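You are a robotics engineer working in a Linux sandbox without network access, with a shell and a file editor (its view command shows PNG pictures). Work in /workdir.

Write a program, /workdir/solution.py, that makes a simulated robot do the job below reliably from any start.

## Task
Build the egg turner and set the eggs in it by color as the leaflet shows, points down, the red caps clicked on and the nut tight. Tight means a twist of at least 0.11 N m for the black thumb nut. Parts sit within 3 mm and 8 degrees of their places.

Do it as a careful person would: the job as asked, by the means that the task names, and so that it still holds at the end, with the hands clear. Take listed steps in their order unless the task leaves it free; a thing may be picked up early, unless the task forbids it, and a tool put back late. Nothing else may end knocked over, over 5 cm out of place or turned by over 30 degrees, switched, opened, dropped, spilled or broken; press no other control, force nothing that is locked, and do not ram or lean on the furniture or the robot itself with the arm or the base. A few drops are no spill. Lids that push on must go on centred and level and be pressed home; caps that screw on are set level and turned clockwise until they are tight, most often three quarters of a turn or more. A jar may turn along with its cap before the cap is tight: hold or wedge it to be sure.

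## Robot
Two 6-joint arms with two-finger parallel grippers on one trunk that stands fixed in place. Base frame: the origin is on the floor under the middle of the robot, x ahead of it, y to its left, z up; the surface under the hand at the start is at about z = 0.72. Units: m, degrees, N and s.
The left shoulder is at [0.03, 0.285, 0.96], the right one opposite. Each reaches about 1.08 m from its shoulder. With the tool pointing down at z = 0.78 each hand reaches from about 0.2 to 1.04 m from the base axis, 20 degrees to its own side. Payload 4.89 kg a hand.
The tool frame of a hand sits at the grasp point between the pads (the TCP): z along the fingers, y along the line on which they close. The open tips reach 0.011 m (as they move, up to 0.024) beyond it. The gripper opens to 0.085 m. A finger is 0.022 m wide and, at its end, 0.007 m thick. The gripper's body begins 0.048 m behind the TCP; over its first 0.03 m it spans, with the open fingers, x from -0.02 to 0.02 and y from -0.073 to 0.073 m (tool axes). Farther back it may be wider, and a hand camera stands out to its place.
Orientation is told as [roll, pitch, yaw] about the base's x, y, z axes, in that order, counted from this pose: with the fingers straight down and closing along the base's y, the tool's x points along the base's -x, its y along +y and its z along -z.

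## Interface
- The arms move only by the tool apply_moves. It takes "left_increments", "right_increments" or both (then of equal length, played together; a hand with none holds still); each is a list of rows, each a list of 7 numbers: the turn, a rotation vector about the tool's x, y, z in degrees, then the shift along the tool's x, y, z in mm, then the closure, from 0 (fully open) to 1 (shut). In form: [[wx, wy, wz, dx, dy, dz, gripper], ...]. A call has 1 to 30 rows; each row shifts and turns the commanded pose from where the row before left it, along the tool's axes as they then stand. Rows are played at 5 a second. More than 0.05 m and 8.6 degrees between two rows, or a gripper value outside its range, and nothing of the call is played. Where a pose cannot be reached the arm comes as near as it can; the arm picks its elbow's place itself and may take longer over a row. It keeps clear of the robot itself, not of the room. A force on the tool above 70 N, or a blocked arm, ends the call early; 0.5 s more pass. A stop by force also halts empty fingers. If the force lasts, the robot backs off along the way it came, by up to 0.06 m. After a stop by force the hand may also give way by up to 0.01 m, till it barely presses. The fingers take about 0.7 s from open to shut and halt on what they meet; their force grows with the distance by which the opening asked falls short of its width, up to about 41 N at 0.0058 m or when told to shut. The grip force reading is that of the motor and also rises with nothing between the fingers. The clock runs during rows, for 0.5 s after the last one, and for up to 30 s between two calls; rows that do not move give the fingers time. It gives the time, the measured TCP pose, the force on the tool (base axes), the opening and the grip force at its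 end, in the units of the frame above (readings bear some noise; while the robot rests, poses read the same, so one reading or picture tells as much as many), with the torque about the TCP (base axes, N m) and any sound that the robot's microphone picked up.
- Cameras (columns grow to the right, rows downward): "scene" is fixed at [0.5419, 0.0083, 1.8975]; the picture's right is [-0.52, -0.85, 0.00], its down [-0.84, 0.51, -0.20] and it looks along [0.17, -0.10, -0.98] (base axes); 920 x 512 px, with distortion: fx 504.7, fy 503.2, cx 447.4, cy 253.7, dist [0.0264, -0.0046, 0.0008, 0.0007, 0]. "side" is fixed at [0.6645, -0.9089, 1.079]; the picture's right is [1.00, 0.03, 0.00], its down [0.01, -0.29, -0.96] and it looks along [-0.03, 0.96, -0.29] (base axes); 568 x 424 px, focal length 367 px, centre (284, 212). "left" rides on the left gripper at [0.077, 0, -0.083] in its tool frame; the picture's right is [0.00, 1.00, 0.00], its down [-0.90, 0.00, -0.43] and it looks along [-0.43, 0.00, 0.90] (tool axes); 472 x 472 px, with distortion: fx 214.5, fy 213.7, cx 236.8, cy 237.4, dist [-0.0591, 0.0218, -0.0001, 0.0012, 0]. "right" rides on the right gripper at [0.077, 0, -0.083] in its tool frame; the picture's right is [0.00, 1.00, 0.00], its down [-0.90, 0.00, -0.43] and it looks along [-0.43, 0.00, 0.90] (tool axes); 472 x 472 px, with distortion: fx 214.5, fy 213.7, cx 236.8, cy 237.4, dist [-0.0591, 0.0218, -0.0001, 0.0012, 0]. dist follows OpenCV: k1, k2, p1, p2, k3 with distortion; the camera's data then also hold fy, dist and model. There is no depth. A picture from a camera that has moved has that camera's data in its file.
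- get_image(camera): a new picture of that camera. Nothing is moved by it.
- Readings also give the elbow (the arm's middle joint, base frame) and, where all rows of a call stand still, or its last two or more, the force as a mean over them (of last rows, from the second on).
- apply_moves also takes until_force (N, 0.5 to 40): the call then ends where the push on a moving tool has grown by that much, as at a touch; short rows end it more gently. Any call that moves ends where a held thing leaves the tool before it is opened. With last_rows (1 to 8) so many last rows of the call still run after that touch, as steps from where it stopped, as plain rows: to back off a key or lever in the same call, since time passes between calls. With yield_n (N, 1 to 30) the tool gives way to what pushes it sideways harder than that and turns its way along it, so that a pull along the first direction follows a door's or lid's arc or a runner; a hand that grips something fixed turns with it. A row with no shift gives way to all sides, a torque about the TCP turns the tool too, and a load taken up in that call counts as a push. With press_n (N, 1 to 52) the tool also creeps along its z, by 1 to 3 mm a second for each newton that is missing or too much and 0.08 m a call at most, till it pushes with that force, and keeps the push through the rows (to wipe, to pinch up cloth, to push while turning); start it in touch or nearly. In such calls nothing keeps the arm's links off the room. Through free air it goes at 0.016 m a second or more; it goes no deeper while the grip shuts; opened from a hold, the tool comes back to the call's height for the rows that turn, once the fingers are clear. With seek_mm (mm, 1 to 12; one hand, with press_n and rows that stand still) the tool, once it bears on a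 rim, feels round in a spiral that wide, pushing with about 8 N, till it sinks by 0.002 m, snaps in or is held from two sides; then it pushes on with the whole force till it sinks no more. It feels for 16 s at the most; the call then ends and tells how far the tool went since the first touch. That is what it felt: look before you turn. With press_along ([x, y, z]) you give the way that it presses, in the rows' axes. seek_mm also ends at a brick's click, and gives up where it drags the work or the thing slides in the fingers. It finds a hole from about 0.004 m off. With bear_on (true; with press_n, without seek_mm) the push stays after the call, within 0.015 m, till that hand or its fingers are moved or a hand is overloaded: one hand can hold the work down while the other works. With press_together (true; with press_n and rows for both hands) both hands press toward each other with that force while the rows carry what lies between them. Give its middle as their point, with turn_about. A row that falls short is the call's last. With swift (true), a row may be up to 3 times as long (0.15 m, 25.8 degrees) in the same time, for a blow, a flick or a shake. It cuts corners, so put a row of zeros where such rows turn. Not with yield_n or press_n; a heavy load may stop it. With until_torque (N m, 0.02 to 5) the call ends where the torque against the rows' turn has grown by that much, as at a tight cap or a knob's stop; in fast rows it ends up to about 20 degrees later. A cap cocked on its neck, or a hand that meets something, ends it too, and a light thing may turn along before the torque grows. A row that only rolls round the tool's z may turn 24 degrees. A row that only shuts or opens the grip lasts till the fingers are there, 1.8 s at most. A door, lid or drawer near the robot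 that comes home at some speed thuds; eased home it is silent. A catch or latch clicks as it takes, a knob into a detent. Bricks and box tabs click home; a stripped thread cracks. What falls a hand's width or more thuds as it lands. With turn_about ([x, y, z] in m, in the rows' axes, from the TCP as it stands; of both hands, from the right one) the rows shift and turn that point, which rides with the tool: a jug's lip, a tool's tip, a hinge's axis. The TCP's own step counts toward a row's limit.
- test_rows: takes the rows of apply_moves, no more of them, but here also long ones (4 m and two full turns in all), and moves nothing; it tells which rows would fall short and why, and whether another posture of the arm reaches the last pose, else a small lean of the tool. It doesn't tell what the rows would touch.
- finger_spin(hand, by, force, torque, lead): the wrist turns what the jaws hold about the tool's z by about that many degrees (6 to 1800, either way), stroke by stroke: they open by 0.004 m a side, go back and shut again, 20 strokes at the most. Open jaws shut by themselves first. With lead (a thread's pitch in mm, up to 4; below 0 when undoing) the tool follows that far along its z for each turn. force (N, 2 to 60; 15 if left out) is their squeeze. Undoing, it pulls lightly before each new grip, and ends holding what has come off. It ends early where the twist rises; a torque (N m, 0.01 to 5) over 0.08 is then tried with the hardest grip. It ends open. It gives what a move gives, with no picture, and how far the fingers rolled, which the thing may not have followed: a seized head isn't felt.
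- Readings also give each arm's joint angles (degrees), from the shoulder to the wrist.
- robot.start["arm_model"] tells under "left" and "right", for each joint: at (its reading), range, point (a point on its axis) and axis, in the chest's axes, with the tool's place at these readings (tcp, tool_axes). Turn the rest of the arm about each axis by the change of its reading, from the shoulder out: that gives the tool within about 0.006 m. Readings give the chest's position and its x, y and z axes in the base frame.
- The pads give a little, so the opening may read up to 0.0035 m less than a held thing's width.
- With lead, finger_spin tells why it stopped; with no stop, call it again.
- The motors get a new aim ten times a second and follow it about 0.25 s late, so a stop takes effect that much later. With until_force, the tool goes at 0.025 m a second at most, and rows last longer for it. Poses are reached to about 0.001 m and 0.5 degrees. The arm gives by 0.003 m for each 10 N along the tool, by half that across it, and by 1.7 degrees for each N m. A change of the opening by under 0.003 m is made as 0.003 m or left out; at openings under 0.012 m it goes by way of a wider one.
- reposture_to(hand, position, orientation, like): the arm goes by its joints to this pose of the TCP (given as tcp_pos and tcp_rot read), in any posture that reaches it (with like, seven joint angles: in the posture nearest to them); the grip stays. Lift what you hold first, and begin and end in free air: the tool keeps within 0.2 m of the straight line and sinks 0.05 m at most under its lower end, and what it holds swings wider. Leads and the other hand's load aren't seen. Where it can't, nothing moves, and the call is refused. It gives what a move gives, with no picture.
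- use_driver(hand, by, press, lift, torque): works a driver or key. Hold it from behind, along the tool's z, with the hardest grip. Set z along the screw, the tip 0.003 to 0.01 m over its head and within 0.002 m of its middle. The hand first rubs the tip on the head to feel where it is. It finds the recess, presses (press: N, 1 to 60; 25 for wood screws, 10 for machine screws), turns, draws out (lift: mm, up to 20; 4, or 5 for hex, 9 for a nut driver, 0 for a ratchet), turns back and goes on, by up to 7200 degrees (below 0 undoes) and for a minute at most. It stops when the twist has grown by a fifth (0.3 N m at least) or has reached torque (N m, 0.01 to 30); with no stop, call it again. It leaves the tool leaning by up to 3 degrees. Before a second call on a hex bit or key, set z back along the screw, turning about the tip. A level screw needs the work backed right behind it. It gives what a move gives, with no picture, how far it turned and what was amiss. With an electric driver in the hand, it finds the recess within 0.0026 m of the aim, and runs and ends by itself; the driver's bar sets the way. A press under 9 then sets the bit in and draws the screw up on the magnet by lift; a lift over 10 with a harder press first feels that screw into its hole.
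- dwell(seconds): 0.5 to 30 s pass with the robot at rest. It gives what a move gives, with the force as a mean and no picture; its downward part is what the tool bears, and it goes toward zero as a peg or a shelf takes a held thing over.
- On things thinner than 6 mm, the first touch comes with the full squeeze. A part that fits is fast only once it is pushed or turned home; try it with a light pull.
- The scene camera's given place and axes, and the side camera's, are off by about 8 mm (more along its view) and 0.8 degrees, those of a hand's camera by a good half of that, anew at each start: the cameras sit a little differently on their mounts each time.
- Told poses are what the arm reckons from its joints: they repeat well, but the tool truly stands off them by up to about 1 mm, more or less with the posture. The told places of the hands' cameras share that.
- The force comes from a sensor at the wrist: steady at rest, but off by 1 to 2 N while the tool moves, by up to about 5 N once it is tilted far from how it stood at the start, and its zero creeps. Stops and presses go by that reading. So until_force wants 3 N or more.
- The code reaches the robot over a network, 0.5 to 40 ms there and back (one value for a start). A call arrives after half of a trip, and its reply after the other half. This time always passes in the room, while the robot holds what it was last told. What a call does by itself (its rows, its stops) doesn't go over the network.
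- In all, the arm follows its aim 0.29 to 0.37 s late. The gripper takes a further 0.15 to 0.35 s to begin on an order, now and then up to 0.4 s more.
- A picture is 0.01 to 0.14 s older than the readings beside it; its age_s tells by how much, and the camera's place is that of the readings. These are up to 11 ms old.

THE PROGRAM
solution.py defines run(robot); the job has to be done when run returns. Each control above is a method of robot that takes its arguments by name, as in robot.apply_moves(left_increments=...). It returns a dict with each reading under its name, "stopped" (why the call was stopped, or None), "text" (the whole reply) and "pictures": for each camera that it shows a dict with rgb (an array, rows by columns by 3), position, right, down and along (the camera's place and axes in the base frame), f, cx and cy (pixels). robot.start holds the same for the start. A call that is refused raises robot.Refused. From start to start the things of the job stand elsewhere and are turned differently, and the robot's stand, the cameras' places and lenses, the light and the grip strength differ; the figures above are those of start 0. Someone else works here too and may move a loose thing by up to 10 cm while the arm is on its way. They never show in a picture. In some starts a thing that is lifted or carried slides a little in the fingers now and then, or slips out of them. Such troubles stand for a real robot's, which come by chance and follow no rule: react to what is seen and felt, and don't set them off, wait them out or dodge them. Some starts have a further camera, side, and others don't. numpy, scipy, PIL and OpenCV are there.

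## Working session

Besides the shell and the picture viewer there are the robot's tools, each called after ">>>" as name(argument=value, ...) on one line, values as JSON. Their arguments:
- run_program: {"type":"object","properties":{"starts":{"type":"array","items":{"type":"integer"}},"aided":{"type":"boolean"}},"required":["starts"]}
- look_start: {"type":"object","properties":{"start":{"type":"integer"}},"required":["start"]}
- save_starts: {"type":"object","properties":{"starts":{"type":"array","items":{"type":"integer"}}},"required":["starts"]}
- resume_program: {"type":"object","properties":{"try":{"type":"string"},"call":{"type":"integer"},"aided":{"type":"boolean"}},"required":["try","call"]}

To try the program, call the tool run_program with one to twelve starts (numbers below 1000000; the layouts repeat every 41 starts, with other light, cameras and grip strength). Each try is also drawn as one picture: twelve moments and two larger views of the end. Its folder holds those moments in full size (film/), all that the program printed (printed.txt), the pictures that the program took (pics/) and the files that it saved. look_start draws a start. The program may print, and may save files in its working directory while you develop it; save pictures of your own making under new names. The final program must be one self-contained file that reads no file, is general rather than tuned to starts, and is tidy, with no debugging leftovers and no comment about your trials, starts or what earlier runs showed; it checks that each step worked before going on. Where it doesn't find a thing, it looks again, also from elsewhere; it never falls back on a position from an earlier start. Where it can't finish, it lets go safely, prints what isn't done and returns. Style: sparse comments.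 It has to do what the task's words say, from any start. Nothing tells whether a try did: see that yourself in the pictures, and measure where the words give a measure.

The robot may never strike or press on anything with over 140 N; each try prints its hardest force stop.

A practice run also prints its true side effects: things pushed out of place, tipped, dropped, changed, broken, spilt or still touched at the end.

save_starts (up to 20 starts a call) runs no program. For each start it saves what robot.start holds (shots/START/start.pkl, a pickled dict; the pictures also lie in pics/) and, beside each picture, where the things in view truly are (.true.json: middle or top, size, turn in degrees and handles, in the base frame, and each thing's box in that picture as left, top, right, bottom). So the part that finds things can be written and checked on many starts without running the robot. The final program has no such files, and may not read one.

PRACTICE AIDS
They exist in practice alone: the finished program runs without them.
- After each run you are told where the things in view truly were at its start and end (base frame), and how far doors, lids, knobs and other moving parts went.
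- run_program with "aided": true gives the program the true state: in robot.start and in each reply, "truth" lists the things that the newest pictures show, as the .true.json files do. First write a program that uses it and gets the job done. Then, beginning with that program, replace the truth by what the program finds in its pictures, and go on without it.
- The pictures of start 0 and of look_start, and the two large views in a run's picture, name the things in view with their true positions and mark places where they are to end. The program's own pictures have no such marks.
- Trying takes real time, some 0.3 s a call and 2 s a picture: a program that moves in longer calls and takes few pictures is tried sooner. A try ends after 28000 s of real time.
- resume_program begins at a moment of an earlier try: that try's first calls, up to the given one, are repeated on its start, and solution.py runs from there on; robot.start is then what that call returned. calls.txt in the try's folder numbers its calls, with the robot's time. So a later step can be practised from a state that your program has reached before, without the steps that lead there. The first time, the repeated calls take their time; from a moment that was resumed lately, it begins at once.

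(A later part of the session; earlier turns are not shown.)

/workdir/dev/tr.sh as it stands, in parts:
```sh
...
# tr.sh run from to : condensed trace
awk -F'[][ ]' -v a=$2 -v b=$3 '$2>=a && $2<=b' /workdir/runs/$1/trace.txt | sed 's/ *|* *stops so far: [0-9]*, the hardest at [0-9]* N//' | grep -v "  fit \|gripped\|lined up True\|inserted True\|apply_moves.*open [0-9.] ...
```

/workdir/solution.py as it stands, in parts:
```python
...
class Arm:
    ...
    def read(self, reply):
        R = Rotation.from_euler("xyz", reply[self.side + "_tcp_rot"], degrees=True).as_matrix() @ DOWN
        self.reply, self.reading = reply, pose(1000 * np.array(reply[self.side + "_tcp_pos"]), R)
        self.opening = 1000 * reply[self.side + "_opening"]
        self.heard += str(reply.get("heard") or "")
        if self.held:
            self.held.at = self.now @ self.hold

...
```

```bash
cd /workdir; cat runs/034_start448/trace.txt | sed 's/ *|* *stops so far: [0-9]*, the hardest at [0-9]* N//' | grep -v "  fit frame\|gripped\|lined up True\|inserted True\|until_force': 5} z\| True " | cut -c1-165 | head -120
```

```text
[0 574.2] === ATTEMPT back brown egg
[2 578.8]    fit brown egg score 0.94 sharp 0.95 seen 1.00 moved [-0.    0.48 -0.24] [ 0.75 -1.18  0.03]
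[2 578.8]  pick right cost 9.1 at [ 713.92 -250.21  770.1 ] lean 26 roll 13 thing lean 1
[4 584.0]    fit brown egg score 0.75 sharp 0.88 seen 0.72 moved [ 1.2   0.11 -0.77] [ 0.25 -0.73 -0.03]
[8 588.0]  FAKED slide
[9 588.0]    apply_moves {'until_force': 3} z 779.3 F [0.9, -0.7, 1.5] open 0.042 stopped in row 3 (right hand): the force on the tool changed by as muc
[11 599.2]  SLID [ 2.81  0.04 15.49] [-0.    2.26  0.  ]
[12 599.2]    apply_moves {'until_force': 3} z 777.0 F [1.1, -0.7, 0.6] open 0.042 
[13 630.2]    apply_moves {'until_force': 3} z 777.4 F [1.2, -0.7, 1.4] open 0.042 
[14 643.1]    apply_moves {'until_force': 3} z 807.5 F [1.0, -0.4, 1.0] open 0.042 
[15 653.9]    apply_moves {'until_force': 3} z 806.1 F [1.0, -0.4, 0.6] open 0.042 
[20 661.4]  lowered to -0.8 brown egg [ 38.16 105.37  41.83] lean [-0.1   0.14]
[23 663.8]    fit brown egg score 0.46 sharp 0.53 seen 0.81 moved [-1.15 -0.47 -0.1 ] [ 0.09  0.03 -0.  ]
[23 663.8]  put brown egg [ 35.85 104.54  42.5 ] lean [0.09 0.03]
[23 663.8] === ATTEMPT front brown egg
[25 668.1]    fit brown egg score 0.91 sharp 0.91 seen 1.00 moved [-1.54 -0.12 -0.14] [ 0.52 -0.29  0.12]
[25 668.1]  pick right cost 2.6 at [ 789.33 -172.9   771.43] lean 8 roll 6 thing lean 4
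[27 672.9]    fit brown egg score 0.81 sharp 0.86 seen 0.83 moved [ 0.28  0.21 -0.65] [ 0.66 -0.12  0.13]
[31 676.9]  FAKED slide
[32 676.9]    apply_moves {'until_force': 3} z 780.5 F [1.0, -0.2, -0.2] open 0.0416 stopped in row 4 (right hand): the force on the tool changed by as muc
[35 687.7]    apply_moves {'until_force': 3} z 790.0 F [1.0, -0.5, -0.6] open 0.0416 
[36 706.4]    apply_moves {'until_force': 3} z 791.3 F [1.0, -0.7, -0.2] open 0.0416 
[37 715.3]  SLID [ 1.92 -0.02 11.85] [0.   1.22 0.  ]
[37 715.3]  lined up False brown egg [-37.69 104.74  60.1 ] lean [-0.67  1.16]
[38 715.3]    apply_moves {'until_force': 3} z 803.4 F [1.2, -0.6, -0.4] open 0.0416 
[43 722.4]  lowered to 6.5 brown egg [-36.77 104.87  49.08] lean [-0.21 -0.09]
[46 725.1]    fit brown egg score 0.31 sharp 0.41 seen 1.00 moved [0.48 0.78 0.02] [-0.1 -0.  -0. ]
[46 725.1]  search [749.17 204.76 762.92] ['brown egg']
[53 742.7]   add brown egg [751.7  205.97 764.87] lean 26 yaw -1
[53 742.7]  put brown egg [-35.37 106.17  44.13] lean [-14.14  21.62]
[53 742.7] === ATTEMPT front brown egg
[53 742.7] == REARRANGE brown egg [751.7  205.97 764.87] lean 26
[63 757.2]    fit brown egg score 0.80 sharp 0.82 seen 1.00 moved [-0.51  0.04  0.01] [-0.22  0.25  0.15]
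[63 757.2]  pick left cost 5.8 at [754.22 206.6  777.1 ] lean 14 roll -131 thing lean 26
[65 762.0]    fit brown egg score 0.47 sharp 0.67 seen 0.96 moved [-0.34 -0.74 -0.06] [0.07 0.02 0.02]
[69 764.4]    apply_moves {'until_force': 3} z 769.3 F [0.1, 0.4, 0.4] open 0.0424 
[70 783.3]    apply_moves {'until_force': 3} z 793.3 F [-0.6, -0.4, -0.4] open 0.0424 
[71 795.9]    apply_moves {'until_force': 3} z 793.4 F [-1.2, -0.4, -0.3] open 0.0424 
[72 798.0]    fit egg board score 0.43 sharp 0.53 seen 0.43 moved [-0.73 -0.32  0.05] [-0.    0.   -0.38]
[74 801.9]  lowered to -0.0 brown egg [ -72.61 -199.59   37.08] lean [-0.19 -0.14]
[77 804.3]    fit brown egg score 0.91 sharp 0.93 seen 1.00 moved [0.33 0.25 0.03] [0.09 0.14 0.  ]
[77 804.3]  put brown egg [ -72.24 -199.12   37.12] lean [0.06 0.18]
[77 804.3] === ATTEMPT front brown egg
[79 806.7]    fit brown egg score 0.93 sharp 0.95 seen 1.00 moved [-0.45 -0.46  0.13] [0.46 1.12 0.01]
[79 806.7]  pick left cost 1.2 at [ 716.15 -100.12  771.05] lean 1 roll -91 thing lean 1
[81 810.8]    fit brown egg score 0.65 sharp 0.84 seen 0.93 moved [-0.09  0.16  0.18] [0.38 0.57 0.09]
[85 813.5]    apply_moves {'until_force': 3} z 771.3 F [-0.2, -0.5, -0.2] open 0.0424 
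[86 832.1]    apply_moves {'until_force': 3} z 799.9 F [0.2, 0.4, -0.4] open 0.0424 
[87 844.2]    apply_moves {'until_force': 3} z 799.5 F [0.9, -0.3, -0.5] open 0.0424 
[90 849.4]  lowered to -0.3 brown egg [-36.82 104.71  42.28] lean [-0.29  0.06]
[93 851.8]    fit brown egg score 0.71 sharp 0.77 seen 1.00 moved [ 0.27 -0.37 -0.09] [-0.16 -0.26  0.  ]
[93 851.8]  put brown egg [-36.73 104.63  42.51] lean [-0.16 -0.26]
[93 851.8] === ATTEMPT back blue egg
[95 855.1]    fit blue egg score 0.94 sharp 0.94 seen 1.00 moved [ 0.46 -0.26 -0.18] [-2.34 -0.48  0.17]
[97 857.1]    fit blue egg score 0.95 sharp 0.95 seen 1.00 moved [ 0.17 -0.2  -0.1 ] [-0.17 -0.42  0.01]
[97 857.1]  pick left cost 0.4 at [ 648.57 -149.49  761.74] lean 0 roll 5 thing lean 1
[99 860.9]    fit blue egg score 0.91 sharp 0.91 seen 1.00 moved [ 0.04 -0.07 -0.31] [-0.16 -0.17  0.  ]
[103 863.5]    apply_moves {'until_force': 3} z 788.0 F [0.0, -0.4, -0.1] open 0.0424 
[104 878.3]    apply_moves {'until_force': 3} z 800.3 F [-0.1, -0.3, -0.1] open 0.0424 
[107 888.2]  lowered to -0.6 blue egg [37.6  34.98 41.98] lean [ 0.19 -0.07]
[110 890.6]    fit blue egg score 0.92 sharp 0.92 seen 1.00 moved [ 0.56 -0.14 -0.02] [ 0.19 -0.37 -0.  ]
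[110 890.6]  put blue egg [37.56 34.86 42.57] lean [ 0.18 -0.37]
[110 890.6] === ATTEMPT front blue egg
[113 901.5]    fit blue egg score 0.94 sharp 0.94 seen 1.00 moved [ 0.59  0.02 -0.19] [0.45 0.11 0.3 ]
[113 901.5]  pick right cost 1.0 at [ 906.98 -234.17  762.61] lean 0 roll 27 thing lean 4
[115 905.5]    fit blue egg score 0.81 sharp 0.83 seen 1.00 moved [-0.17 -0.07 -0.94] [ 0.11 -0.02  0.88]
[119 907.9]    apply_moves {'until_force': 3} z 778.7 F [1.3, -0.5, -0.1] open 0.0424 
[120 924.5]    apply_moves {'until_force': 3} z 801.4 F [1.1, 0.1, -0.6] open 0.0424 
[123 937.1]  lowered to 0.0 blue egg [-36.57  34.62  42.61] lean [-0.14 -0.05]
[126 939.6]    fit blue egg score 0.78 sharp 0.94 seen 1.00 moved [0.89 0.03 0.02] [-0.08  0.12  0.  ]
[126 939.6]  put blue egg [-36.11  35.02  42.62] lean [-0.08  0.12]
[126 939.6] === ATTEMPT back white egg
[128 942.7]    fit white egg score 0.95 sharp 0.95 seen 1.00 moved [-1.19  1.04 -0.08] [-0.07 -1.06 -0.03]
[128 942.7]  pick right cost 0.6 at [ 715.84 -173.34  771.61] lean 0 roll -9 thing lean 1
[130 946.7]    fit white egg score 0.94 sharp 0.94 seen 1.00 moved [ 0.17 -0.05 -0.53] [-0.01 -0.26  0.03]
[134 950.7]  FAKED slide
[134 950.7] !!! MISHAP the white egg lies badly in the hand
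[134 950.7] == SET DOWN
[135 950.7]    apply_moves {'until_force': 3} z 781.3 F [0.9, 0.3, -0.1] open 0.0428 stopped in row 3 (right hand): the force on the tool changed by as muc
[137 954.0]  SLID [-0.81 -0.05 14.74] [ 0.01  2.64 -0.  ]
[138 954.0]    apply_moves {'until_force': 3} z 800.4 F [0.6, 0.1, -0.1] open 0.0428 
[139 958.8]    fit egg board score 0.32 sharp 0.51 seen 0.66 moved [ 1.01  0.54 -0.01] [-0.    0.    0.24]
[141 960.2]    fit egg board score 0.32 sharp 0.47 seen 0.63 moved [-0.06  0.41 -0.02] [-0.    0.    0.21]
[143 963.1]  lowered to 8.8 white egg [ -71.87 -198.42   46.05] lean [-0.   0.2]
[146 965.3]    fit white egg score 0.56 sharp 0.56 seen 1.00 moved [0.92 4.15 0.06] [-0.18  0.08 -0.  ]
[146 965.3]  search [717.29 -94.96 757.66] ['white egg']
[152 975.4]   add white egg [716.46 -93.27 758.22] lean 14 yaw -7
[152 975.4]  put white egg [ -71.73 -192.99   37.68] lean [12.87  6.11]
[161 990.0] == BEARINGS [787.02 100.25] 0.38813274136710507
[161 990.0] === ATTEMPT back white egg
[163 993.2]    fit white egg score 0.95 sharp 0.95 seen 1.00 moved [ 0.8   0.3  -0.08] [-1.08  0.01 -0.1 ]
[165 997.6]    fit white egg score 0.95 sharp 0.95 seen 1.00 moved [-0.72  0.38 -0.22] [-1.2  -0.77 -0.17]
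[165 997.6]  pick right cost 0.8 at [ 904.55 -143.02  761.95] lean 1 roll -24 thing lean 2
[167 1001.6]    fit white egg score 0.89 sharp 0.89 seen 1.00 moved [ 0.3  -0.26 -0.83] [-0.83  0.19  0.28]
[171 1005.3]    apply_moves {'until_force': 3} z 800.1 F [0.6, 0.3, -0.2] open 0.042 
[172 1024.8]    apply_moves {'until_force': 3} z 800.4 F [0.6, 0.0, 0.0] open 0.042 
[175 1029.7]  lowered to -0.2 white egg [ 37.03 -34.93  42.35] lean [ 0.26 -0.28]
[178 1032.1]    fit white egg score 0.93 sharp 0.95 seen 1.00 moved [ 0.16  0.01 -0.04] [ 0.07 -0.17  0.  ]
[178 1032.1]  put white egg [ 37.16 -34.99  42.56] lean [ 0.07 -0.17]
[178 1032.1] === ATTEMPT front white egg
[180 1034.5]    fit white egg score 0.95 sharp 0.95 seen 1.00 moved [-0.19  0.57 -0.04] [-0.35 -0.09  0.05]
[180 1034.5]  pick right cost 2.7 at [717.01 -95.28 770.9 ] lean 11 roll -41 thing lean 14
[182 1038.5]    fit white egg score 0.93 sharp 0.94 seen 1.00 moved [ 0.14 -0.1  -0.41] [-0.5  -0.11 -0.06]
[186 1041.8]    apply_moves {'until_force': 3} z 799.0 F [1.0, -0.6, 0.5] open 0.042 
[189 1057.2]  lowered to -0.6 white egg [-36.73 -34.57  42.02] lean [-0.06  0.09]
[192 1060.0]    fit white egg score 0.68 sharp 0.92 seen 1.00 moved [-0.23  0.53 -0.1 ] [-0.03 -0.3  -0.  ]
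[192 1060.0]  put white egg [-37.23 -34.46  42.5 ] lean [-0.03 -0.3 ]
[192 1060.0] === REVIEW
[207 1090.5]    back brown egg False None
[207 1090.5] === ATTEMPT back brown egg
[209 1096.5]    fit brown egg score 0.75 sharp 0.80 seen 1.00 moved [ 0.34  0.23 -0.15] [ 0.35 -0.28  0.14]
[209 1096.5]  pick left cost 2.6 at [821.27 202.65 776.37] lean 11 roll -22 thing lean 12
[211 1100.6]    fit brown egg score 0.75 sharp 0.88 seen 0.88 moved [ 0.12 -0.32 -0.34] [-1.   -0.25 -0.7 ]
[215 1103.0]    apply_moves {'until_force': 3} z 798.9 F [-0.3, -0.1, 0.3] open 0.0424 
[218 1111.0]  lowered to 0.1 brown egg [ 36.95 105.25  42.71] lean [0.15 0.18]
[221 1113.4]    fit brown egg score 0.82 sharp 0.84 seen 1.00 moved [-0.12  0.27 -0.03] [0.15 0.09 0.  ]
[221 1113.4]  put brown egg [ 36.89 105.27  42.57] lean [0.15 0.08]
[221 1113.4] === REVIEW
[228 1131.5] END cpu 114
```

```bash
cd /workdir; cat src/*.py > solution.py; python3 -c "import ast;ast.parse(open('solution.py').read())"; grep -c "open(\|pickle\|_say" solution.py; awk 'length>120' solution.py; md5sum solution.py
```

```text
0
b0a22896063a82643e73ad2b54ae356c  solution.py
```

>>> run_program(starts=[489,502,507,513,519,524,530,537,545,551,558,566])

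```text
start 489: the program ran to its end; ended at 888 s after 316 calls; force stops 0; side effects: none; picture: runs/035_start489/film.png
truly, at the start (base frame, m): yellow egg cradle middle [0.765, 0.306, 0.752], turned 85.0 degrees; yellow egg cradle middle [0.779, 0.407, 0.752], turned -100.0 degrees; yellow egg cradle middle [0.964, 0.425, 0.752], turned 168.0 degrees; turner motor middle [0.765, -0.367, 0.758], turned 5.0 degrees; blue link bar middle [0.693, 0.512, 0.731], turned 22.0 degrees; brown setting egg middle [0.794, -0.173, 0.758], turned -89.0 degrees; brown setting egg middle [0.72, -0.249, 0.758], turned -89.0 degrees; blue setting egg middle [0.649, -0.149, 0.748], turned -116.0 degrees; blue setting egg middle [0.908, -0.234, 0.748], turned 93.0 degrees; white setting egg middle [0.906, -0.144, 0.748], turned -117.0 degrees; white setting egg middle [0.719, -0.174, 0.758], turned -89.0 degrees; red pin cap middle [0.87, -0.085, 0.728], turned 37.0 degrees; red pin cap middle [0.922, 0.032, 0.728], turned 65.0 degrees; red pin cap middle [0.96, -0.057, 0.728], turned 7.0 degrees; black thumb nut middle [0.861, -0.332, 0.727], turned 98.0 degrees; six-cup egg board middle [0.756, -0.174, 0.732], turned -89.0 degrees
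truly, at the end (base frame, m): yellow egg cradle middle [0.783, 0.204, 0.772], turned -88.0 degrees; yellow egg cradle middle [0.787, 0.064, 0.772], turned -89.0 degrees; yellow egg cradle middle [0.787, 0.134, 0.772], turned -89.0 degrees; turner motor middle [0.864, -0.004, 0.766], turned 90.0 degrees; blue link bar middle [0.861, 0.1, 0.797], turned -89.0 degrees; brown setting egg middle [0.747, 0.203, 0.763], turned -55.0 degrees; brown setting egg middle [0.82, 0.205, 0.763], turned -57.0 degrees; blue setting egg middle [0.824, 0.135, 0.763], turned -100.0 degrees; blue setting egg middle [0.75, 0.133, 0.763], turned 124.0 degrees; white setting egg middle [0.75, 0.063, 0.763], turned -101.0 degrees; white setting egg middle [0.824, 0.065, 0.763], turned -72.0 degrees; red pin cap middle [0.862, 0.136, 0.802], turned 27.0 degrees; red pin cap middle [0.862, 0.066, 0.802], turned 3.0 degrees; red pin cap middle [0.858, 0.206, 0.802], turned 23.0 degrees; black thumb nut middle [0.864, -0.004, 0.801], turned 140.0 degrees
the egg turner is built and loaded

start 502: the program ran to its end; ended at 890 s after 322 calls; force stops 0; side effects: none; picture: runs/035_start502/film.png
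truly, at the start (base frame, m): yellow egg cradle middle [0.617, 0.3, 0.752], turned -94.0 degrees; yellow egg cradle middle [0.628, 0.61, 0.752], turned 80.0 degrees; yellow egg cradle middle [0.586, 0.393, 0.752], turned -86.0 degrees; turner motor middle [0.826, -0.411, 0.758], turned 26.0 degrees; blue link bar middle [0.682, 0.476, 0.731], turned -5.0 degrees; brown setting egg middle [0.795, -0.243, 0.748], turned -77.0 degrees; brown setting egg middle [0.563, -0.306, 0.748], turned 65.0 degrees; blue setting egg middle [0.599, -0.059, 0.742], turned 5.0 degrees; blue setting egg middle [0.703, -0.27, 0.758], turned -90.0 degrees; white setting egg middle [0.789, -0.124, 0.748], turned 154.0 degrees; white setting egg middle [0.662, -0.164, 0.756], turned -144.0 degrees; red pin cap middle [0.843, 0.087, 0.728], turned -46.0 degrees; red pin cap middle [0.871, -0.044, 0.728], turned 124.0 degrees; red pin cap middle [0.867, -0.184, 0.728], turned 177.0 degrees; black thumb nut middle [0.797, -0.327, 0.727], turned -151.0 degrees; egg turner frame middle [0.69, 0.1, 0.751], turned -90.0 degrees
truly, at the end (base frame, m): yellow egg cradle middle [0.691, 0.065, 0.772], turned -90.0 degrees; yellow egg cradle middle [0.691, 0.205, 0.772], turned -90.0 degrees; yellow egg cradle middle [0.69, 0.135, 0.772], turned -90.0 degrees; turner motor middle [0.765, -0.005, 0.766], turned 89.0 degrees; blue link bar middle [0.766, 0.099, 0.797], turned -90.0 degrees; brown setting egg middle [0.655, 0.205, 0.763], turned -47.0 degrees; brown setting egg middle [0.729, 0.205, 0.763], turned 80.0 degrees; blue setting egg middle [0.727, 0.135, 0.763], turned -64.0 degrees; blue setting egg middle [0.654, 0.135, 0.763], turned -60.0 degrees; white setting egg middle [0.728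, 0.065, 0.763], turned 169.0 degrees; white setting egg middle [0.654, 0.065, 0.763], turned -129.0 degrees; red pin cap middle [0.766, 0.065, 0.802], turned -46.0 degrees; red pin cap middle [0.765, 0.135, 0.802], turned 127.0 degrees; red pin cap middle [0.766, 0.205, 0.802], turned -163.0 degrees; black thumb nut middle [0.765, -0.005, 0.801], turned -120.0 degrees; long white divider middle [0.72, -0.759, 0.75], turned 0.0 degrees
link bar: the link bar slipped out
the egg turner is built and loaded

start 507: the program ran to its end; ended at 814 s after 295 calls; force stops 0; side effects: none; picture: runs/035_start507/film.png
truly, at the start (base frame, m): yellow egg cradle middle [0.818, 0.259, 0.752], turned -93.0 degrees; yellow egg cradle middle [0.79, 0.333, 0.752], turned -90.0 degrees; yellow egg cradle middle [0.86, 0.424, 0.752], turned -93.0 degrees; turner motor middle [0.618, -0.082, 0.758], turned -85.0 degrees; blue link bar middle [0.848, 0.519, 0.731], turned -2.0 degrees; brown setting egg middle [0.814, -0.234, 0.758], turned -91.0 degrees; brown setting egg middle [0.738, -0.308, 0.758], turned -91.0 degrees; blue setting egg middle [0.741, -0.158, 0.758], turned -91.0 degrees; blue setting egg middle [0.941, -0.274, 0.748], turned -28.0 degrees; white setting egg middle [0.816, -0.159, 0.758], turned -91.0 degrees; white setting egg middle [0.739, -0.233, 0.758], turned -91.0 degrees; red pin cap middle [0.934, 0.066, 0.728], turned 70.0 degrees; red pin cap middle [0.924, -0.028, 0.728], turned -55.0 degrees; red pin cap middle [0.922, -0.151, 0.728], turned 114.0 degrees; black thumb nut middle [0.886, -0.41, 0.727], turned -14.0 degrees; six-cup egg board middle [0.777, -0.233, 0.732], turned -91.0 degrees
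truly, at the end (base frame, m): yellow egg cradle middle [0.79, 0.015, 0.772], turned -90.0 degrees; yellow egg cradle middle [0.791, 0.085, 0.772], turned -90.0 degrees; yellow egg cradle middle [0.79, 0.155, 0.772], turned -90.0 degrees; turner motor middle [0.866, -0.055, 0.766], turned -90.0 degrees; blue link bar middle [0.865, 0.049, 0.797], turned -90.0 degrees; brown setting egg middle [0.828, 0.155, 0.763], turned -91.0 degrees; brown setting egg middle [0.753, 0.155, 0.763], turned -62.0 degrees; blue setting egg middle [0.828, 0.085, 0.763], turned -61.0 degrees; blue setting egg middle [0.754, 0.085, 0.763], turned 3.0 degrees; white setting egg middle [0.753, 0.015, 0.763], turned -76.0 degrees; white setting egg middle [0.827, 0.016, 0.763], turned -76.0 degrees; red pin cap middle [0.865, 0.015, 0.802], turned 27.0 degrees; red pin cap middle [0.866, 0.085, 0.802], turned -104.0 degrees; red pin cap middle [0.865, 0.155, 0.802], turned 126.0 degrees; black thumb nut middle [0.866, -0.055, 0.801], turned 20.0 degrees
the egg turner is built and loaded

start 513: the program ran to its end; ended at 3307 s after 1542 calls; force stops 0; side effects: none; picture: runs/035_start513/film.png
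truly, at the start (base frame, m): yellow egg cradle middle [0.795, 0.244, 0.752], turned 88.0 degrees; yellow egg cradle middle [0.584, 0.054, 0.752], turned 157.0 degrees; yellow egg cradle middle [0.861, 0.347, 0.752], turned -83.0 degrees; turner motor middle [1.004, -0.361, 0.758], turned -150.0 degrees; blue link bar middle [0.904, 0.471, 0.731], turned 145.0 degrees; brown setting egg middle [0.803, -0.295, 0.758], turned -90.0 degrees; brown setting egg middle [0.559, -0.312, 0.748], turned -138.0 degrees; blue setting egg middle [0.633, -0.191, 0.748], turned -101.0 degrees; blue setting egg middle [0.929, -0.447, 0.748], turned -2.0 degrees; white setting egg middle [0.782, -0.163, 0.741], turned 131.0 degrees; white setting egg middle [0.728, -0.295, 0.758], turned -90.0 degrees; red pin cap middle [0.948, -0.161, 0.728], turned -140.0 degrees; red pin cap middle [0.896, -0.193, 0.728], turned -65.0 degrees; red pin cap middle [1.009, -0.237, 0.728], turned -135.0 degrees; black thumb nut middle [0.738, -0.492, 0.727], turned -177.0 degrees; six-cup egg board middle [0.765, -0.295, 0.732], turned -90.0 degrees
truly, at the end (base frame, m): yellow egg cradle middle [0.789, 0.105, 0.772], turned -90.0 degrees; yellow egg cradle middle [0.506, -0.005, 0.752], turned -180.0 degrees; yellow egg cradle middle [0.79, 0.036, 0.772], turned -90.0 degrees; turner motor middle [0.865, -0.105, 0.766], turned -91.0 degrees; blue link bar middle [0.864, 0.0, 0.797], turned 91.0 degrees; brown setting egg middle [0.752, 0.105, 0.763], turned -63.0 degrees; brown setting egg middle [0.826, 0.105, 0.763], turned -108.0 degrees; blue setting egg middle [0.827, 0.036, 0.763], turned -81.0 degrees; blue setting egg middle [0.753, 0.036, 0.763], turned 28.0 degrees; white setting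 egg middle [0.842, -0.058, 0.749], turned 114.0 degrees; white setting egg middle [0.769, -0.005, 0.749], turned 101.0 degrees; red pin cap middle [0.865, 0.036, 0.802], turned -113.0 degrees; red pin cap middle [0.927, 0.052, 0.728], turned -122.0 degrees; red pin cap middle [0.864, 0.106, 0.802], turned -113.0 degrees; black thumb nut middle [0.865, -0.105, 0.801], turned -162.0 degrees
cradle 1: the cradle slipped out
cradle 2: the fingers met something over the cradle
back white egg: no white egg was found
back white egg: no white egg was found
back white egg: no white egg was found
back white egg: no white egg was found
back white egg: no white egg was found
back white egg: no white egg was found
back white egg: no white egg was found
back white egg: no white egg was found
back white egg: no white egg was found
front white egg: no white egg was found
front white egg: no white egg was found
front white egg: no white egg was found
front white egg: no white egg was found
front white egg: no white egg was found
front white egg: no white egg was found
front white egg: no white egg was found
front white egg: no white egg was found
front white egg: no white egg was found
front white egg: no white egg was found
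front white egg: no white egg was found
front white egg: no white egg was found
not done: back white egg, front white egg

start 519: the program ran to its end; ended at 875 s after 309 calls; force stops 0; side effects: none; picture: runs/035_start519/film.png
truly, at the start (base frame, m): yellow egg cradle middle [0.696, 0.373, 0.752], turned -95.0 degrees; yellow egg cradle middle [0.631, 0.643, 0.752], turned 86.0 degrees; yellow egg cradle middle [0.705, 0.512, 0.752], turned 77.0 degrees; turner motor middle [0.859, -0.157, 0.758], turned -4.0 degrees; blue link bar middle [0.71, 0.585, 0.731], turned 0.0 degrees; brown setting egg middle [0.707, -0.128, 0.758], turned -88.0 degrees; brown setting egg middle [0.542, -0.25, 0.748], turned 6.0 degrees; blue setting egg middle [0.52, 0.027, 0.748], turned 17.0 degrees; blue setting egg middle [0.709, -0.203, 0.758], turned -88.0 degrees; white setting egg middle [0.705, -0.053, 0.758], turned -88.0 degrees; white setting egg middle [0.442, -0.056, 0.748], turned -83.0 degrees; red pin cap middle [0.835, 0.124, 0.728], turned 136.0 degrees; red pin cap middle [0.873, -0.038, 0.728], turned 175.0 degrees; red pin cap middle [0.794, -0.173, 0.728], turned -158.0 degrees; black thumb nut middle [0.495, -0.321, 0.727], turned -155.0 degrees; six-cup egg board middle [0.669, -0.129, 0.732], turned -88.0 degrees
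truly, at the end (base frame, m): yellow egg cradle middle [0.691, 0.115, 0.772], turned -90.0 degrees; yellow egg cradle middle [0.691, 0.256, 0.772], turned -90.0 degrees; yellow egg cradle middle [0.691, 0.186, 0.772], turned -90.0 degrees; turner motor middle [0.765, 0.045, 0.766], turned 89.0 degrees; blue link bar middle [0.766, 0.15, 0.797], turned -90.0 degrees; brown setting egg middle [0.728, 0.256, 0.763], turned -59.0 degrees; brown setting egg middle [0.654, 0.256, 0.763], turned 51.0 degrees; blue setting egg middle [0.728, 0.186, 0.763], turned 47.0 degrees; blue setting egg middle [0.654, 0.186, 0.763], turned -58.0 degrees; white setting egg middle [0.654, 0.115, 0.763], turned -73.0 degrees; white setting egg middle [0.728, 0.115, 0.763], turned -53.0 degrees; red pin cap middle [0.766, 0.115, 0.802], turned 121.0 degrees; red pin cap middle [0.766, 0.186, 0.802], turned 172.0 degrees; red pin cap middle [0.766, 0.256, 0.802], turned -131.0 degrees; black thumb nut middle [0.765, 0.045, 0.801], turned -153.0 degrees; long white divider middle [0.72, -0.709, 0.75], turned 0.0 degrees
the egg turner is built and loaded

start 524: the program ran to its end; ended at 984 s after 351 calls; force stops 0; side effects: none; picture: runs/035_start524/film.png
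truly, at the start (base frame, m): yellow egg cradle middle [0.559, 0.29, 0.752], turned 112.0 degrees; yellow egg cradle middle [0.939, 0.302, 0.752], turned 7.0 degrees; yellow egg cradle middle [0.825, 0.459, 0.752], turned -98.0 degrees; turner motor middle [0.567, -0.37, 0.758], turned 139.0 degrees; blue link bar middle [0.677, 0.579, 0.731], turned -14.0 degrees; brown setting egg middle [0.856, -0.157, 0.748], turned -129.0 degrees; brown setting egg middle [0.723, -0.357, 0.741], turned 31.0 degrees; blue setting egg middle [0.62, -0.148, 0.758], turned -61.0 degrees; blue setting egg middle [0.924, -0.325, 0.748], turned 91.0 degrees; white setting egg middle [0.686, -0.112, 0.758], turned -61.0 degrees; white setting egg middle [0.656, -0.213, 0.758], turned -61.0 degrees; red pin cap middle [0.914, -0.019, 0.728], turned -70.0 degrees; red pin cap middle [0.904, -0.078, 0.728], turned -135.0 degrees; red pin cap middle [0.918, -0.16, 0.728], turned 84.0 degrees; black thumb nut middle [0.845, -0.294, 0.727], turned -103.0 degrees; six-cup egg board middle [0.689, -0.195, 0.732], turned -61.0 degrees
truly, at the end (base frame, m): yellow egg cradle middle [0.791, 0.065, 0.772], turned -90.0 degrees; yellow egg cradle middle [0.79, 0.205, 0.772], turned -90.0 degrees; yellow egg cradle middle [0.79, 0.135, 0.772], turned -90.0 degrees; turner motor middle [0.866, -0.005, 0.766], turned 89.0 degrees; blue link bar middle [0.865, 0.099, 0.797], turned -90.0 degrees; brown setting egg middle [0.753, 0.205, 0.763], turned -114.0 degrees; brown setting egg middle [0.827, 0.205, 0.763], turned 116.0 degrees; blue setting egg middle [0.827, 0.135, 0.763], turned -32.0 degrees; blue setting egg middle [0.754, 0.135, 0.763], turned 122.0 degrees; white setting egg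 middle [0.828, 0.065, 0.763], turned -91.0 degrees; white setting egg middle [0.754, 0.065, 0.763], turned -35.0 degrees; red pin cap middle [0.865, 0.135, 0.802], turned 7.0 degrees; red pin cap middle [0.866, 0.065, 0.802], turned 173.0 degrees; red pin cap middle [0.865, 0.205, 0.802], turned 101.0 degrees; black thumb nut middle [0.866, -0.005, 0.801], turned -97.0 degrees
cap 3: the fingers missed the cap
front white egg: the white egg slipped out
the egg turner is built and loaded

start 530: the program ran to its end; ended at 866 s after 312 calls; force stops 0; side effects: none; picture: runs/035_start530/film.png
truly, at the start (base frame, m): yellow egg cradle middle [0.765, 0.306, 0.752], turned 85.0 degrees; yellow egg cradle middle [0.779, 0.407, 0.752], turned -100.0 degrees; yellow egg cradle middle [0.964, 0.425, 0.752], turned 168.0 degrees; turner motor middle [0.765, -0.367, 0.758], turned 5.0 degrees; blue link bar middle [0.693, 0.512, 0.731], turned 22.0 degrees; brown setting egg middle [0.794, -0.173, 0.758], turned -89.0 degrees; brown setting egg middle [0.72, -0.249, 0.758], turned -89.0 degrees; blue setting egg middle [0.649, -0.149, 0.748], turned -116.0 degrees; blue setting egg middle [0.908, -0.234, 0.748], turned 93.0 degrees; white setting egg middle [0.906, -0.144, 0.748], turned -117.0 degrees; white setting egg middle [0.719, -0.174, 0.758], turned -89.0 degrees; red pin cap middle [0.87, -0.085, 0.728], turned 37.0 degrees; red pin cap middle [0.922, 0.032, 0.728], turned 65.0 degrees; red pin cap middle [0.96, -0.057, 0.728], turned 7.0 degrees; black thumb nut middle [0.861, -0.332, 0.727], turned 98.0 degrees; egg turner frame middle [0.79, 0.1, 0.751], turned -90.0 degrees
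truly, at the end (base frame, m): yellow egg cradle middle [0.79, 0.205, 0.772], turned -90.0 degrees; yellow egg cradle middle [0.79, 0.065, 0.772], turned -90.0 degrees; yellow egg cradle middle [0.791, 0.135, 0.772], turned -90.0 degrees; turner motor middle [0.865, -0.005, 0.766], turned 89.0 degrees; blue link bar middle [0.865, 0.1, 0.797], turned -89.0 degrees; brown setting egg middle [0.827, 0.205, 0.763], turned -59.0 degrees; brown setting egg middle [0.753, 0.205, 0.763], turned -58.0 degrees; blue setting egg middle [0.828, 0.135, 0.763], turned -87.0 degrees; blue setting egg middle [0.754, 0.135, 0.763], turned 123.0 degrees; white setting egg middle [0.753, 0.065, 0.763], turned -102.0 degrees; white setting egg middle [0.827, 0.065, 0.763], turned -73.0 degrees; red pin cap middle [0.866, 0.135, 0.802], turned 25.0 degrees; red pin cap middle [0.865, 0.065, 0.802], turned 19.0 degrees; red pin cap middle [0.865, 0.205, 0.802], turned 24.0 degrees; black thumb nut middle [0.865, -0.005, 0.801], turned 137.0 degrees
the egg turner is built and loaded

start 537: the program ran to its end; ended at 1488 s after 602 calls; force stops 0; side effects: none; picture: runs/035_start537/film.png
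truly, at the start (base frame, m): yellow egg cradle middle [0.79, 0.19, 0.752], turned -89.0 degrees; yellow egg cradle middle [0.719, 0.283, 0.752], turned -89.0 degrees; yellow egg cradle middle [0.766, 0.353, 0.752], turned -91.0 degrees; turner motor middle [0.537, -0.312, 0.758], turned -56.0 degrees; blue link bar middle [1.019, 0.349, 0.731], turned -10.0 degrees; brown setting egg middle [0.803, -0.295, 0.758], turned -90.0 degrees; brown setting egg middle [0.61, -0.399, 0.748], turned 124.0 degrees; blue setting egg middle [0.558, -0.155, 0.741], turned 11.0 degrees; blue setting egg middle [0.74, -0.466, 0.741], turned 105.0 degrees; white setting egg middle [0.877, -0.224, 0.748], turned -176.0 degrees; white setting egg middle [0.728, -0.295, 0.758], turned -90.0 degrees; red pin cap middle [0.954, -0.099, 0.728], turned -13.0 degrees; red pin cap middle [0.919, -0.156, 0.728], turned -67.0 degrees; red pin cap middle [0.97, -0.236, 0.728], turned -95.0 degrees; black thumb nut middle [0.791, -0.494, 0.727], turned 38.0 degrees; six-cup egg board middle [0.765, -0.295, 0.732], turned -90.0 degrees
truly, at the end (base frame, m): yellow egg cradle middle [0.79, 0.035, 0.772], turned -90.0 degrees; yellow egg cradle middle [0.789, 0.105, 0.772], turned -90.0 degrees; yellow egg cradle middle [0.791, -0.035, 0.772], turned -90.0 degrees; turner motor middle [0.866, -0.105, 0.766], turned -91.0 degrees; blue link bar middle [0.865, 0.0, 0.797], turned -90.0 degrees; brown setting egg middle [0.826, 0.106, 0.763], turned -44.0 degrees; brown setting egg middle [0.752, 0.105, 0.763], turned 170.0 degrees; blue setting egg middle [0.753, 0.035, 0.763], turned 18.0 degrees; blue setting egg middle [0.827, 0.036, 0.763], turned -161.0 degrees; white setting egg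 middle [0.828, -0.034, 0.763], turned -160.0 degrees; white setting egg middle [0.754, -0.035, 0.763], turned -78.0 degrees; red pin cap middle [0.864, 0.106, 0.802], turned -17.0 degrees; red pin cap middle [0.866, -0.034, 0.802], turned -52.0 degrees; red pin cap middle [0.865, 0.036, 0.802], turned -81.0 degrees; black thumb nut middle [0.866, -0.105, 0.801], turned 95.0 degrees
cradle 3: the cradle wasn't where it had been
cradle 3: the cradle slipped out
motor: the motor wasn't where it had been
motor: no motor can be reached
back brown egg: the brown egg lies badly in the hand
the egg turner is built and loaded

start 545: the program ran to its end; ended at 810 s after 289 calls; force stops 0; side effects: none; picture: runs/035_start545/film.png
truly, at the start (base frame, m): yellow egg cradle middle [0.783, 0.31, 0.752], turned -84.0 degrees; yellow egg cradle middle [0.598, 0.395, 0.752], turned -93.0 degrees; yellow egg cradle middle [0.586, 0.486, 0.752], turned -96.0 degrees; turner motor middle [0.495, -0.352, 0.758], turned 165.0 degrees; blue link bar middle [0.626, 0.602, 0.731], turned -7.0 degrees; brown setting egg middle [0.703, -0.195, 0.758], turned -90.0 degrees; brown setting egg middle [0.677, -0.35, 0.748], turned -90.0 degrees; blue setting egg middle [0.628, -0.12, 0.758], turned -90.0 degrees; blue setting egg middle [0.776, -0.289, 0.748], turned -107.0 degrees; white setting egg middle [0.703, -0.12, 0.758], turned -90.0 degrees; white setting egg middle [0.51, -0.108, 0.748], turned 76.0 degrees; red pin cap middle [0.834, -0.023, 0.728], turned -13.0 degrees; red pin cap middle [0.806, -0.109, 0.728], turned -31.0 degrees; red pin cap middle [0.795, -0.171, 0.728], turned -77.0 degrees; black thumb nut middle [0.841, -0.336, 0.727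], turned 138.0 degrees; egg turner frame middle [0.69, 0.1, 0.751], turned -90.0 degrees
truly, at the end (base frame, m): yellow egg cradle middle [0.69, 0.065, 0.772], turned -90.0 degrees; yellow egg cradle middle [0.69, 0.136, 0.772], turned -90.0 degrees; yellow egg cradle middle [0.69, 0.205, 0.772], turned -90.0 degrees; turner motor middle [0.766, -0.005, 0.766], turned -91.0 degrees; blue link bar middle [0.765, 0.099, 0.797], turned -89.0 degrees; brown setting egg middle [0.727, 0.205, 0.763], turned -60.0 degrees; brown setting egg middle [0.653, 0.205, 0.763], turned -45.0 degrees; blue setting egg middle [0.727, 0.136, 0.763], turned -75.0 degrees; blue setting egg middle [0.653, 0.136, 0.763], turned -77.0 degrees; white setting egg middle [0.653, 0.065, 0.763], turned -75.0 degrees; white setting egg middle [0.727, 0.065, 0.763], turned 91.0 degrees; red pin cap middle [0.765, 0.065, 0.802], turned 13.0 degrees; red pin cap middle [0.765, 0.135, 0.802], turned -16.0 degrees; red pin cap middle [0.765, 0.205, 0.802], turned -49.0 degrees; black thumb nut middle [0.766, -0.005, 0.801], turned 174.0 degrees; long white divider middle [0.72, -0.759, 0.75], turned 0.0 degrees
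the egg turner is built and loaded

start 551: the program ran to its end; ended at 1016 s after 370 calls; force stops 0; side effects: none; picture: runs/035_start551/film.png
truly, at the start (base frame, m): yellow egg cradle middle [0.759, 0.294, 0.752], turned -88.0 degrees; yellow egg cradle middle [0.546, 0.33, 0.752], turned 102.0 degrees; yellow egg cradle middle [0.808, 0.48, 0.752], turned -108.0 degrees; turner motor middle [0.985, -0.163, 0.758], turned 16.0 degrees; blue link bar middle [0.694, 0.584, 0.731], turned 178.0 degrees; brown setting egg middle [0.69, -0.196, 0.758], turned -88.0 degrees; brown setting egg middle [0.618, -0.273, 0.758], turned -88.0 degrees; blue setting egg middle [0.612, -0.123, 0.758], turned -88.0 degrees; blue setting egg middle [0.831, -0.28, 0.748], turned 174.0 degrees; white setting egg middle [0.803, -0.118, 0.748], turned 178.0 degrees; white setting egg middle [0.615, -0.198, 0.758], turned -88.0 degrees; red pin cap middle [0.851, -0.018, 0.728], turned -49.0 degrees; red pin cap middle [0.866, -0.101, 0.728], turned -96.0 degrees; red pin cap middle [0.861, -0.154, 0.728], turned -43.0 degrees; black thumb nut middle [0.607, -0.385, 0.727], turned 65.0 degrees; six-cup egg board middle [0.653, -0.197, 0.732], turned -88.0 degrees
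truly, at the end (base frame, m): yellow egg cradle middle [0.69, 0.065, 0.772], turned -90.0 degrees; yellow egg cradle middle [0.689, 0.205, 0.772], turned -90.0 degrees; yellow egg cradle middle [0.691, 0.135, 0.772], turned -90.0 degrees; turner motor middle [0.766, -0.005, 0.766], turned 90.0 degrees; blue link bar middle [0.765, 0.099, 0.797], turned 91.0 degrees; brown setting egg middle [0.726, 0.205, 0.763], turned -58.0 degrees; brown setting egg middle [0.653, 0.205, 0.763], turned -57.0 degrees; blue setting egg middle [0.728, 0.135, 0.763], turned -58.0 degrees; blue setting egg middle [0.654, 0.135, 0.763], turned -156.0 degrees; white setting egg middle [0.727, 0.065, 0.763], turned -167.0 degrees; white setting egg middle [0.653, 0.065, 0.763], turned -73.0 degrees; red pin cap middle [0.765, 0.065, 0.802], turned -54.0 degrees; red pin cap middle [0.766, 0.135, 0.802], turned -83.0 degrees; red pin cap middle [0.764, 0.205, 0.802], turned -2.0 degrees; black thumb nut middle [0.766, -0.005, 0.801], turned 90.0 degrees; long white divider middle [0.72, -0.759, 0.75], turned 0.0 degrees
cradle 1: the cradle slipped out
cradle 1: the hand had to come again for the cradle
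cradle 1: the hand had to come again for the cradle
cradle 1: the fingers missed the cradle
cradle 2: the cradle slipped out
the egg turner is built and loaded

start 558: the program ran to its end; ended at 1160 s after 465 calls; force stops 0; side effects: none; picture: runs/035_start558/film.png
truly, at the start (base frame, m): yellow egg cradle middle [0.887, 0.23, 0.752], turned 60.0 degrees; yellow egg cradle middle [0.835, 0.526, 0.752], turned -114.0 degrees; yellow egg cradle middle [0.746, 0.367, 0.752], turned 84.0 degrees; turner motor middle [0.877, -0.184, 0.758], turned 36.0 degrees; blue link bar middle [0.838, 0.431, 0.731], turned -3.0 degrees; brown setting egg middle [0.817, -0.253, 0.748], turned 116.0 degrees; brown setting egg middle [0.683, -0.54, 0.744], turned 15.0 degrees; blue setting egg middle [0.566, -0.269, 0.758], turned -60.0 degrees; blue setting egg middle [0.965, -0.432, 0.748], turned 139.0 degrees; white setting egg middle [0.71, -0.194, 0.741], turned -55.0 degrees; white setting egg middle [0.603, -0.335, 0.758], turned -60.0 degrees; red pin cap middle [0.948, 0.045, 0.728], turned 158.0 degrees; red pin cap middle [0.966, -0.095, 0.728], turned 170.0 degrees; red pin cap middle [0.927, -0.246, 0.728], turned -120.0 degrees; black thumb nut middle [0.787, -0.488, 0.727], turned -131.0 degrees; six-cup egg board middle [0.636, -0.316, 0.732], turned -60.0 degrees
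truly, at the end (base frame, m): yellow egg cradle middle [0.79, 0.039, 0.772], turned -90.0 degrees; yellow egg cradle middle [0.789, -0.032, 0.772], turned -90.0 degrees; yellow egg cradle middle [0.788, 0.108, 0.772], turned -90.0 degrees; turner motor middle [0.865, -0.101, 0.766], turned 90.0 degrees; blue link bar middle [0.864, 0.003, 0.797], turned -89.0 degrees; brown setting egg middle [0.825, 0.109, 0.763], turned 131.0 degrees; brown setting egg middle [0.751, 0.109, 0.763], turned 111.0 degrees; blue setting egg middle [0.827, 0.039, 0.763], turned -45.0 degrees; blue setting egg middle [0.753, 0.039, 0.763], turned 169.0 degrees; white setting egg middle [0.826, -0.031, 0.763], turned 11.0 degrees; white setting egg middle [0.752, -0.032, 0.763], turned -30.0 degrees; red pin cap middle [0.863, 0.109, 0.802], turned 162.0 degrees; red pin cap middle [0.865, 0.039, 0.802], turned -179.0 degrees; red pin cap middle [0.864, -0.031, 0.802], turned -113.0 degrees; black thumb nut middle [0.865, -0.101, 0.801], turned -104.0 degrees
back brown egg: the brown egg lies badly in the hand
link bar: the link bar didn't go in
the egg turner is built and loaded

start 566: the program ran to its end; ended at 905 s after 329 calls; force stops 0; side effects: none; picture: runs/035_start566/film.png
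truly, at the start (base frame, m): yellow egg cradle middle [0.882, 0.301, 0.752], turned -102.0 degrees; yellow egg cradle middle [0.731, 0.39, 0.752], turned -87.0 degrees; yellow egg cradle middle [0.79, 0.461, 0.752], turned -90.0 degrees; turner motor middle [0.575, -0.207, 0.758], turned 38.0 degrees; blue link bar middle [0.922, 0.584, 0.731], turned 44.0 degrees; brown setting egg middle [0.82, -0.171, 0.758], turned -92.0 degrees; brown setting egg middle [0.645, -0.307, 0.748], turned 162.0 degrees; blue setting egg middle [0.61, -0.031, 0.748], turned 2.0 degrees; blue setting egg middle [0.736, -0.321, 0.748], turned 176.0 degrees; white setting egg middle [0.822, -0.096, 0.758], turned -92.0 degrees; white setting egg middle [0.745, -0.169, 0.758], turned -92.0 degrees; red pin cap middle [0.956, 0.132, 0.728], turned 102.0 degrees; red pin cap middle [0.935, -0.172, 0.728], turned -161.0 degrees; red pin cap middle [0.891, -0.157, 0.728], turned 32.0 degrees; black thumb nut middle [0.881, -0.388, 0.727], turned -114.0 degrees; six-cup egg board middle [0.782, -0.17, 0.732], turned -92.0 degrees
truly, at the end (base frame, m): yellow egg cradle middle [0.791, 0.135, 0.772], turned -90.0 degrees; yellow egg cradle middle [0.79, 0.066, 0.772], turned -90.0 degrees; yellow egg cradle middle [0.79, 0.205, 0.772], turned -90.0 degrees; turner motor middle [0.865, -0.004, 0.766], turned 90.0 degrees; blue link bar middle [0.865, 0.1, 0.797], turned -89.0 degrees; brown setting egg middle [0.753, 0.206, 0.763], turned -62.0 degrees; brown setting egg middle [0.827, 0.205, 0.763], turned -153.0 degrees; blue setting egg middle [0.827, 0.135, 0.763], turned 47.0 degrees; blue setting egg middle [0.754, 0.136, 0.763], turned -153.0 degrees; white setting egg middle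 [0.753, 0.065, 0.763], turned -77.0 degrees; white setting egg middle [0.827, 0.066, 0.763], turned -77.0 degrees; red pin cap middle [0.865, 0.066, 0.802], turned 76.0 degrees; red pin cap middle [0.865, 0.205, 0.802], turned -149.0 degrees; red pin cap middle [0.866, 0.135, 0.802], turned 65.0 degrees; black thumb nut middle [0.865, -0.004, 0.801], turned 76.0 degrees
link bar: the hand had to come again for the link bar
link bar: the hand had to come again for the link bar
the egg turner is built and loaded
```

```bash
cd /workdir; cp solution.py dev/final_035.py; grep get_image runs/035_start513/calls.txt | head -70 | awk '{printf "%s(%s) ",$1,$2}'
```

```text
2(1.9) 3(2.0) 5(8.5) 6(8.5) 9(15.3) 11(18.0) 13(20.7) 16(33.6) 18(36.3) 20(39.0) 22(62.7) 24(65.2) 26(67.7) 28(70.2) 31(84.5) 33(89.2) 36(91.6) 39(96.8) 41(102.2) 43(103.7) 48(109.9) 50(114.2) 52(118.2) 55(120.9) 59(128.8) 61(132.1) 63(135.4) 66(146.7) 68(150.6) 71(153.3) 73(158.1) 75(159.6) 78(165.5) 81(168.2) 83(170.7) 85(175.2) 88(178.6) 90(182.4) 92(184.2) 97(190.0) 99(192.1) 103(199.6) 105(202.9) 107(206.2) 109(217.6) 111(221.4) 114(224.2) 116(227.8) 118(229.4) 121(235.2) 124(237.8) 126(240.0) 128(243.9) 131(246.5) 133(253.2) 135(254.6) 138(260.6) 141(263.8) 145(276.9) 147(281.4) 150(284.7) 153(301.5) 155(303.1) 158(306.9) 161(309.8) 164(320.0) 166(323.9) 169(326.8) 171(331.1) 173(332.5) 
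```

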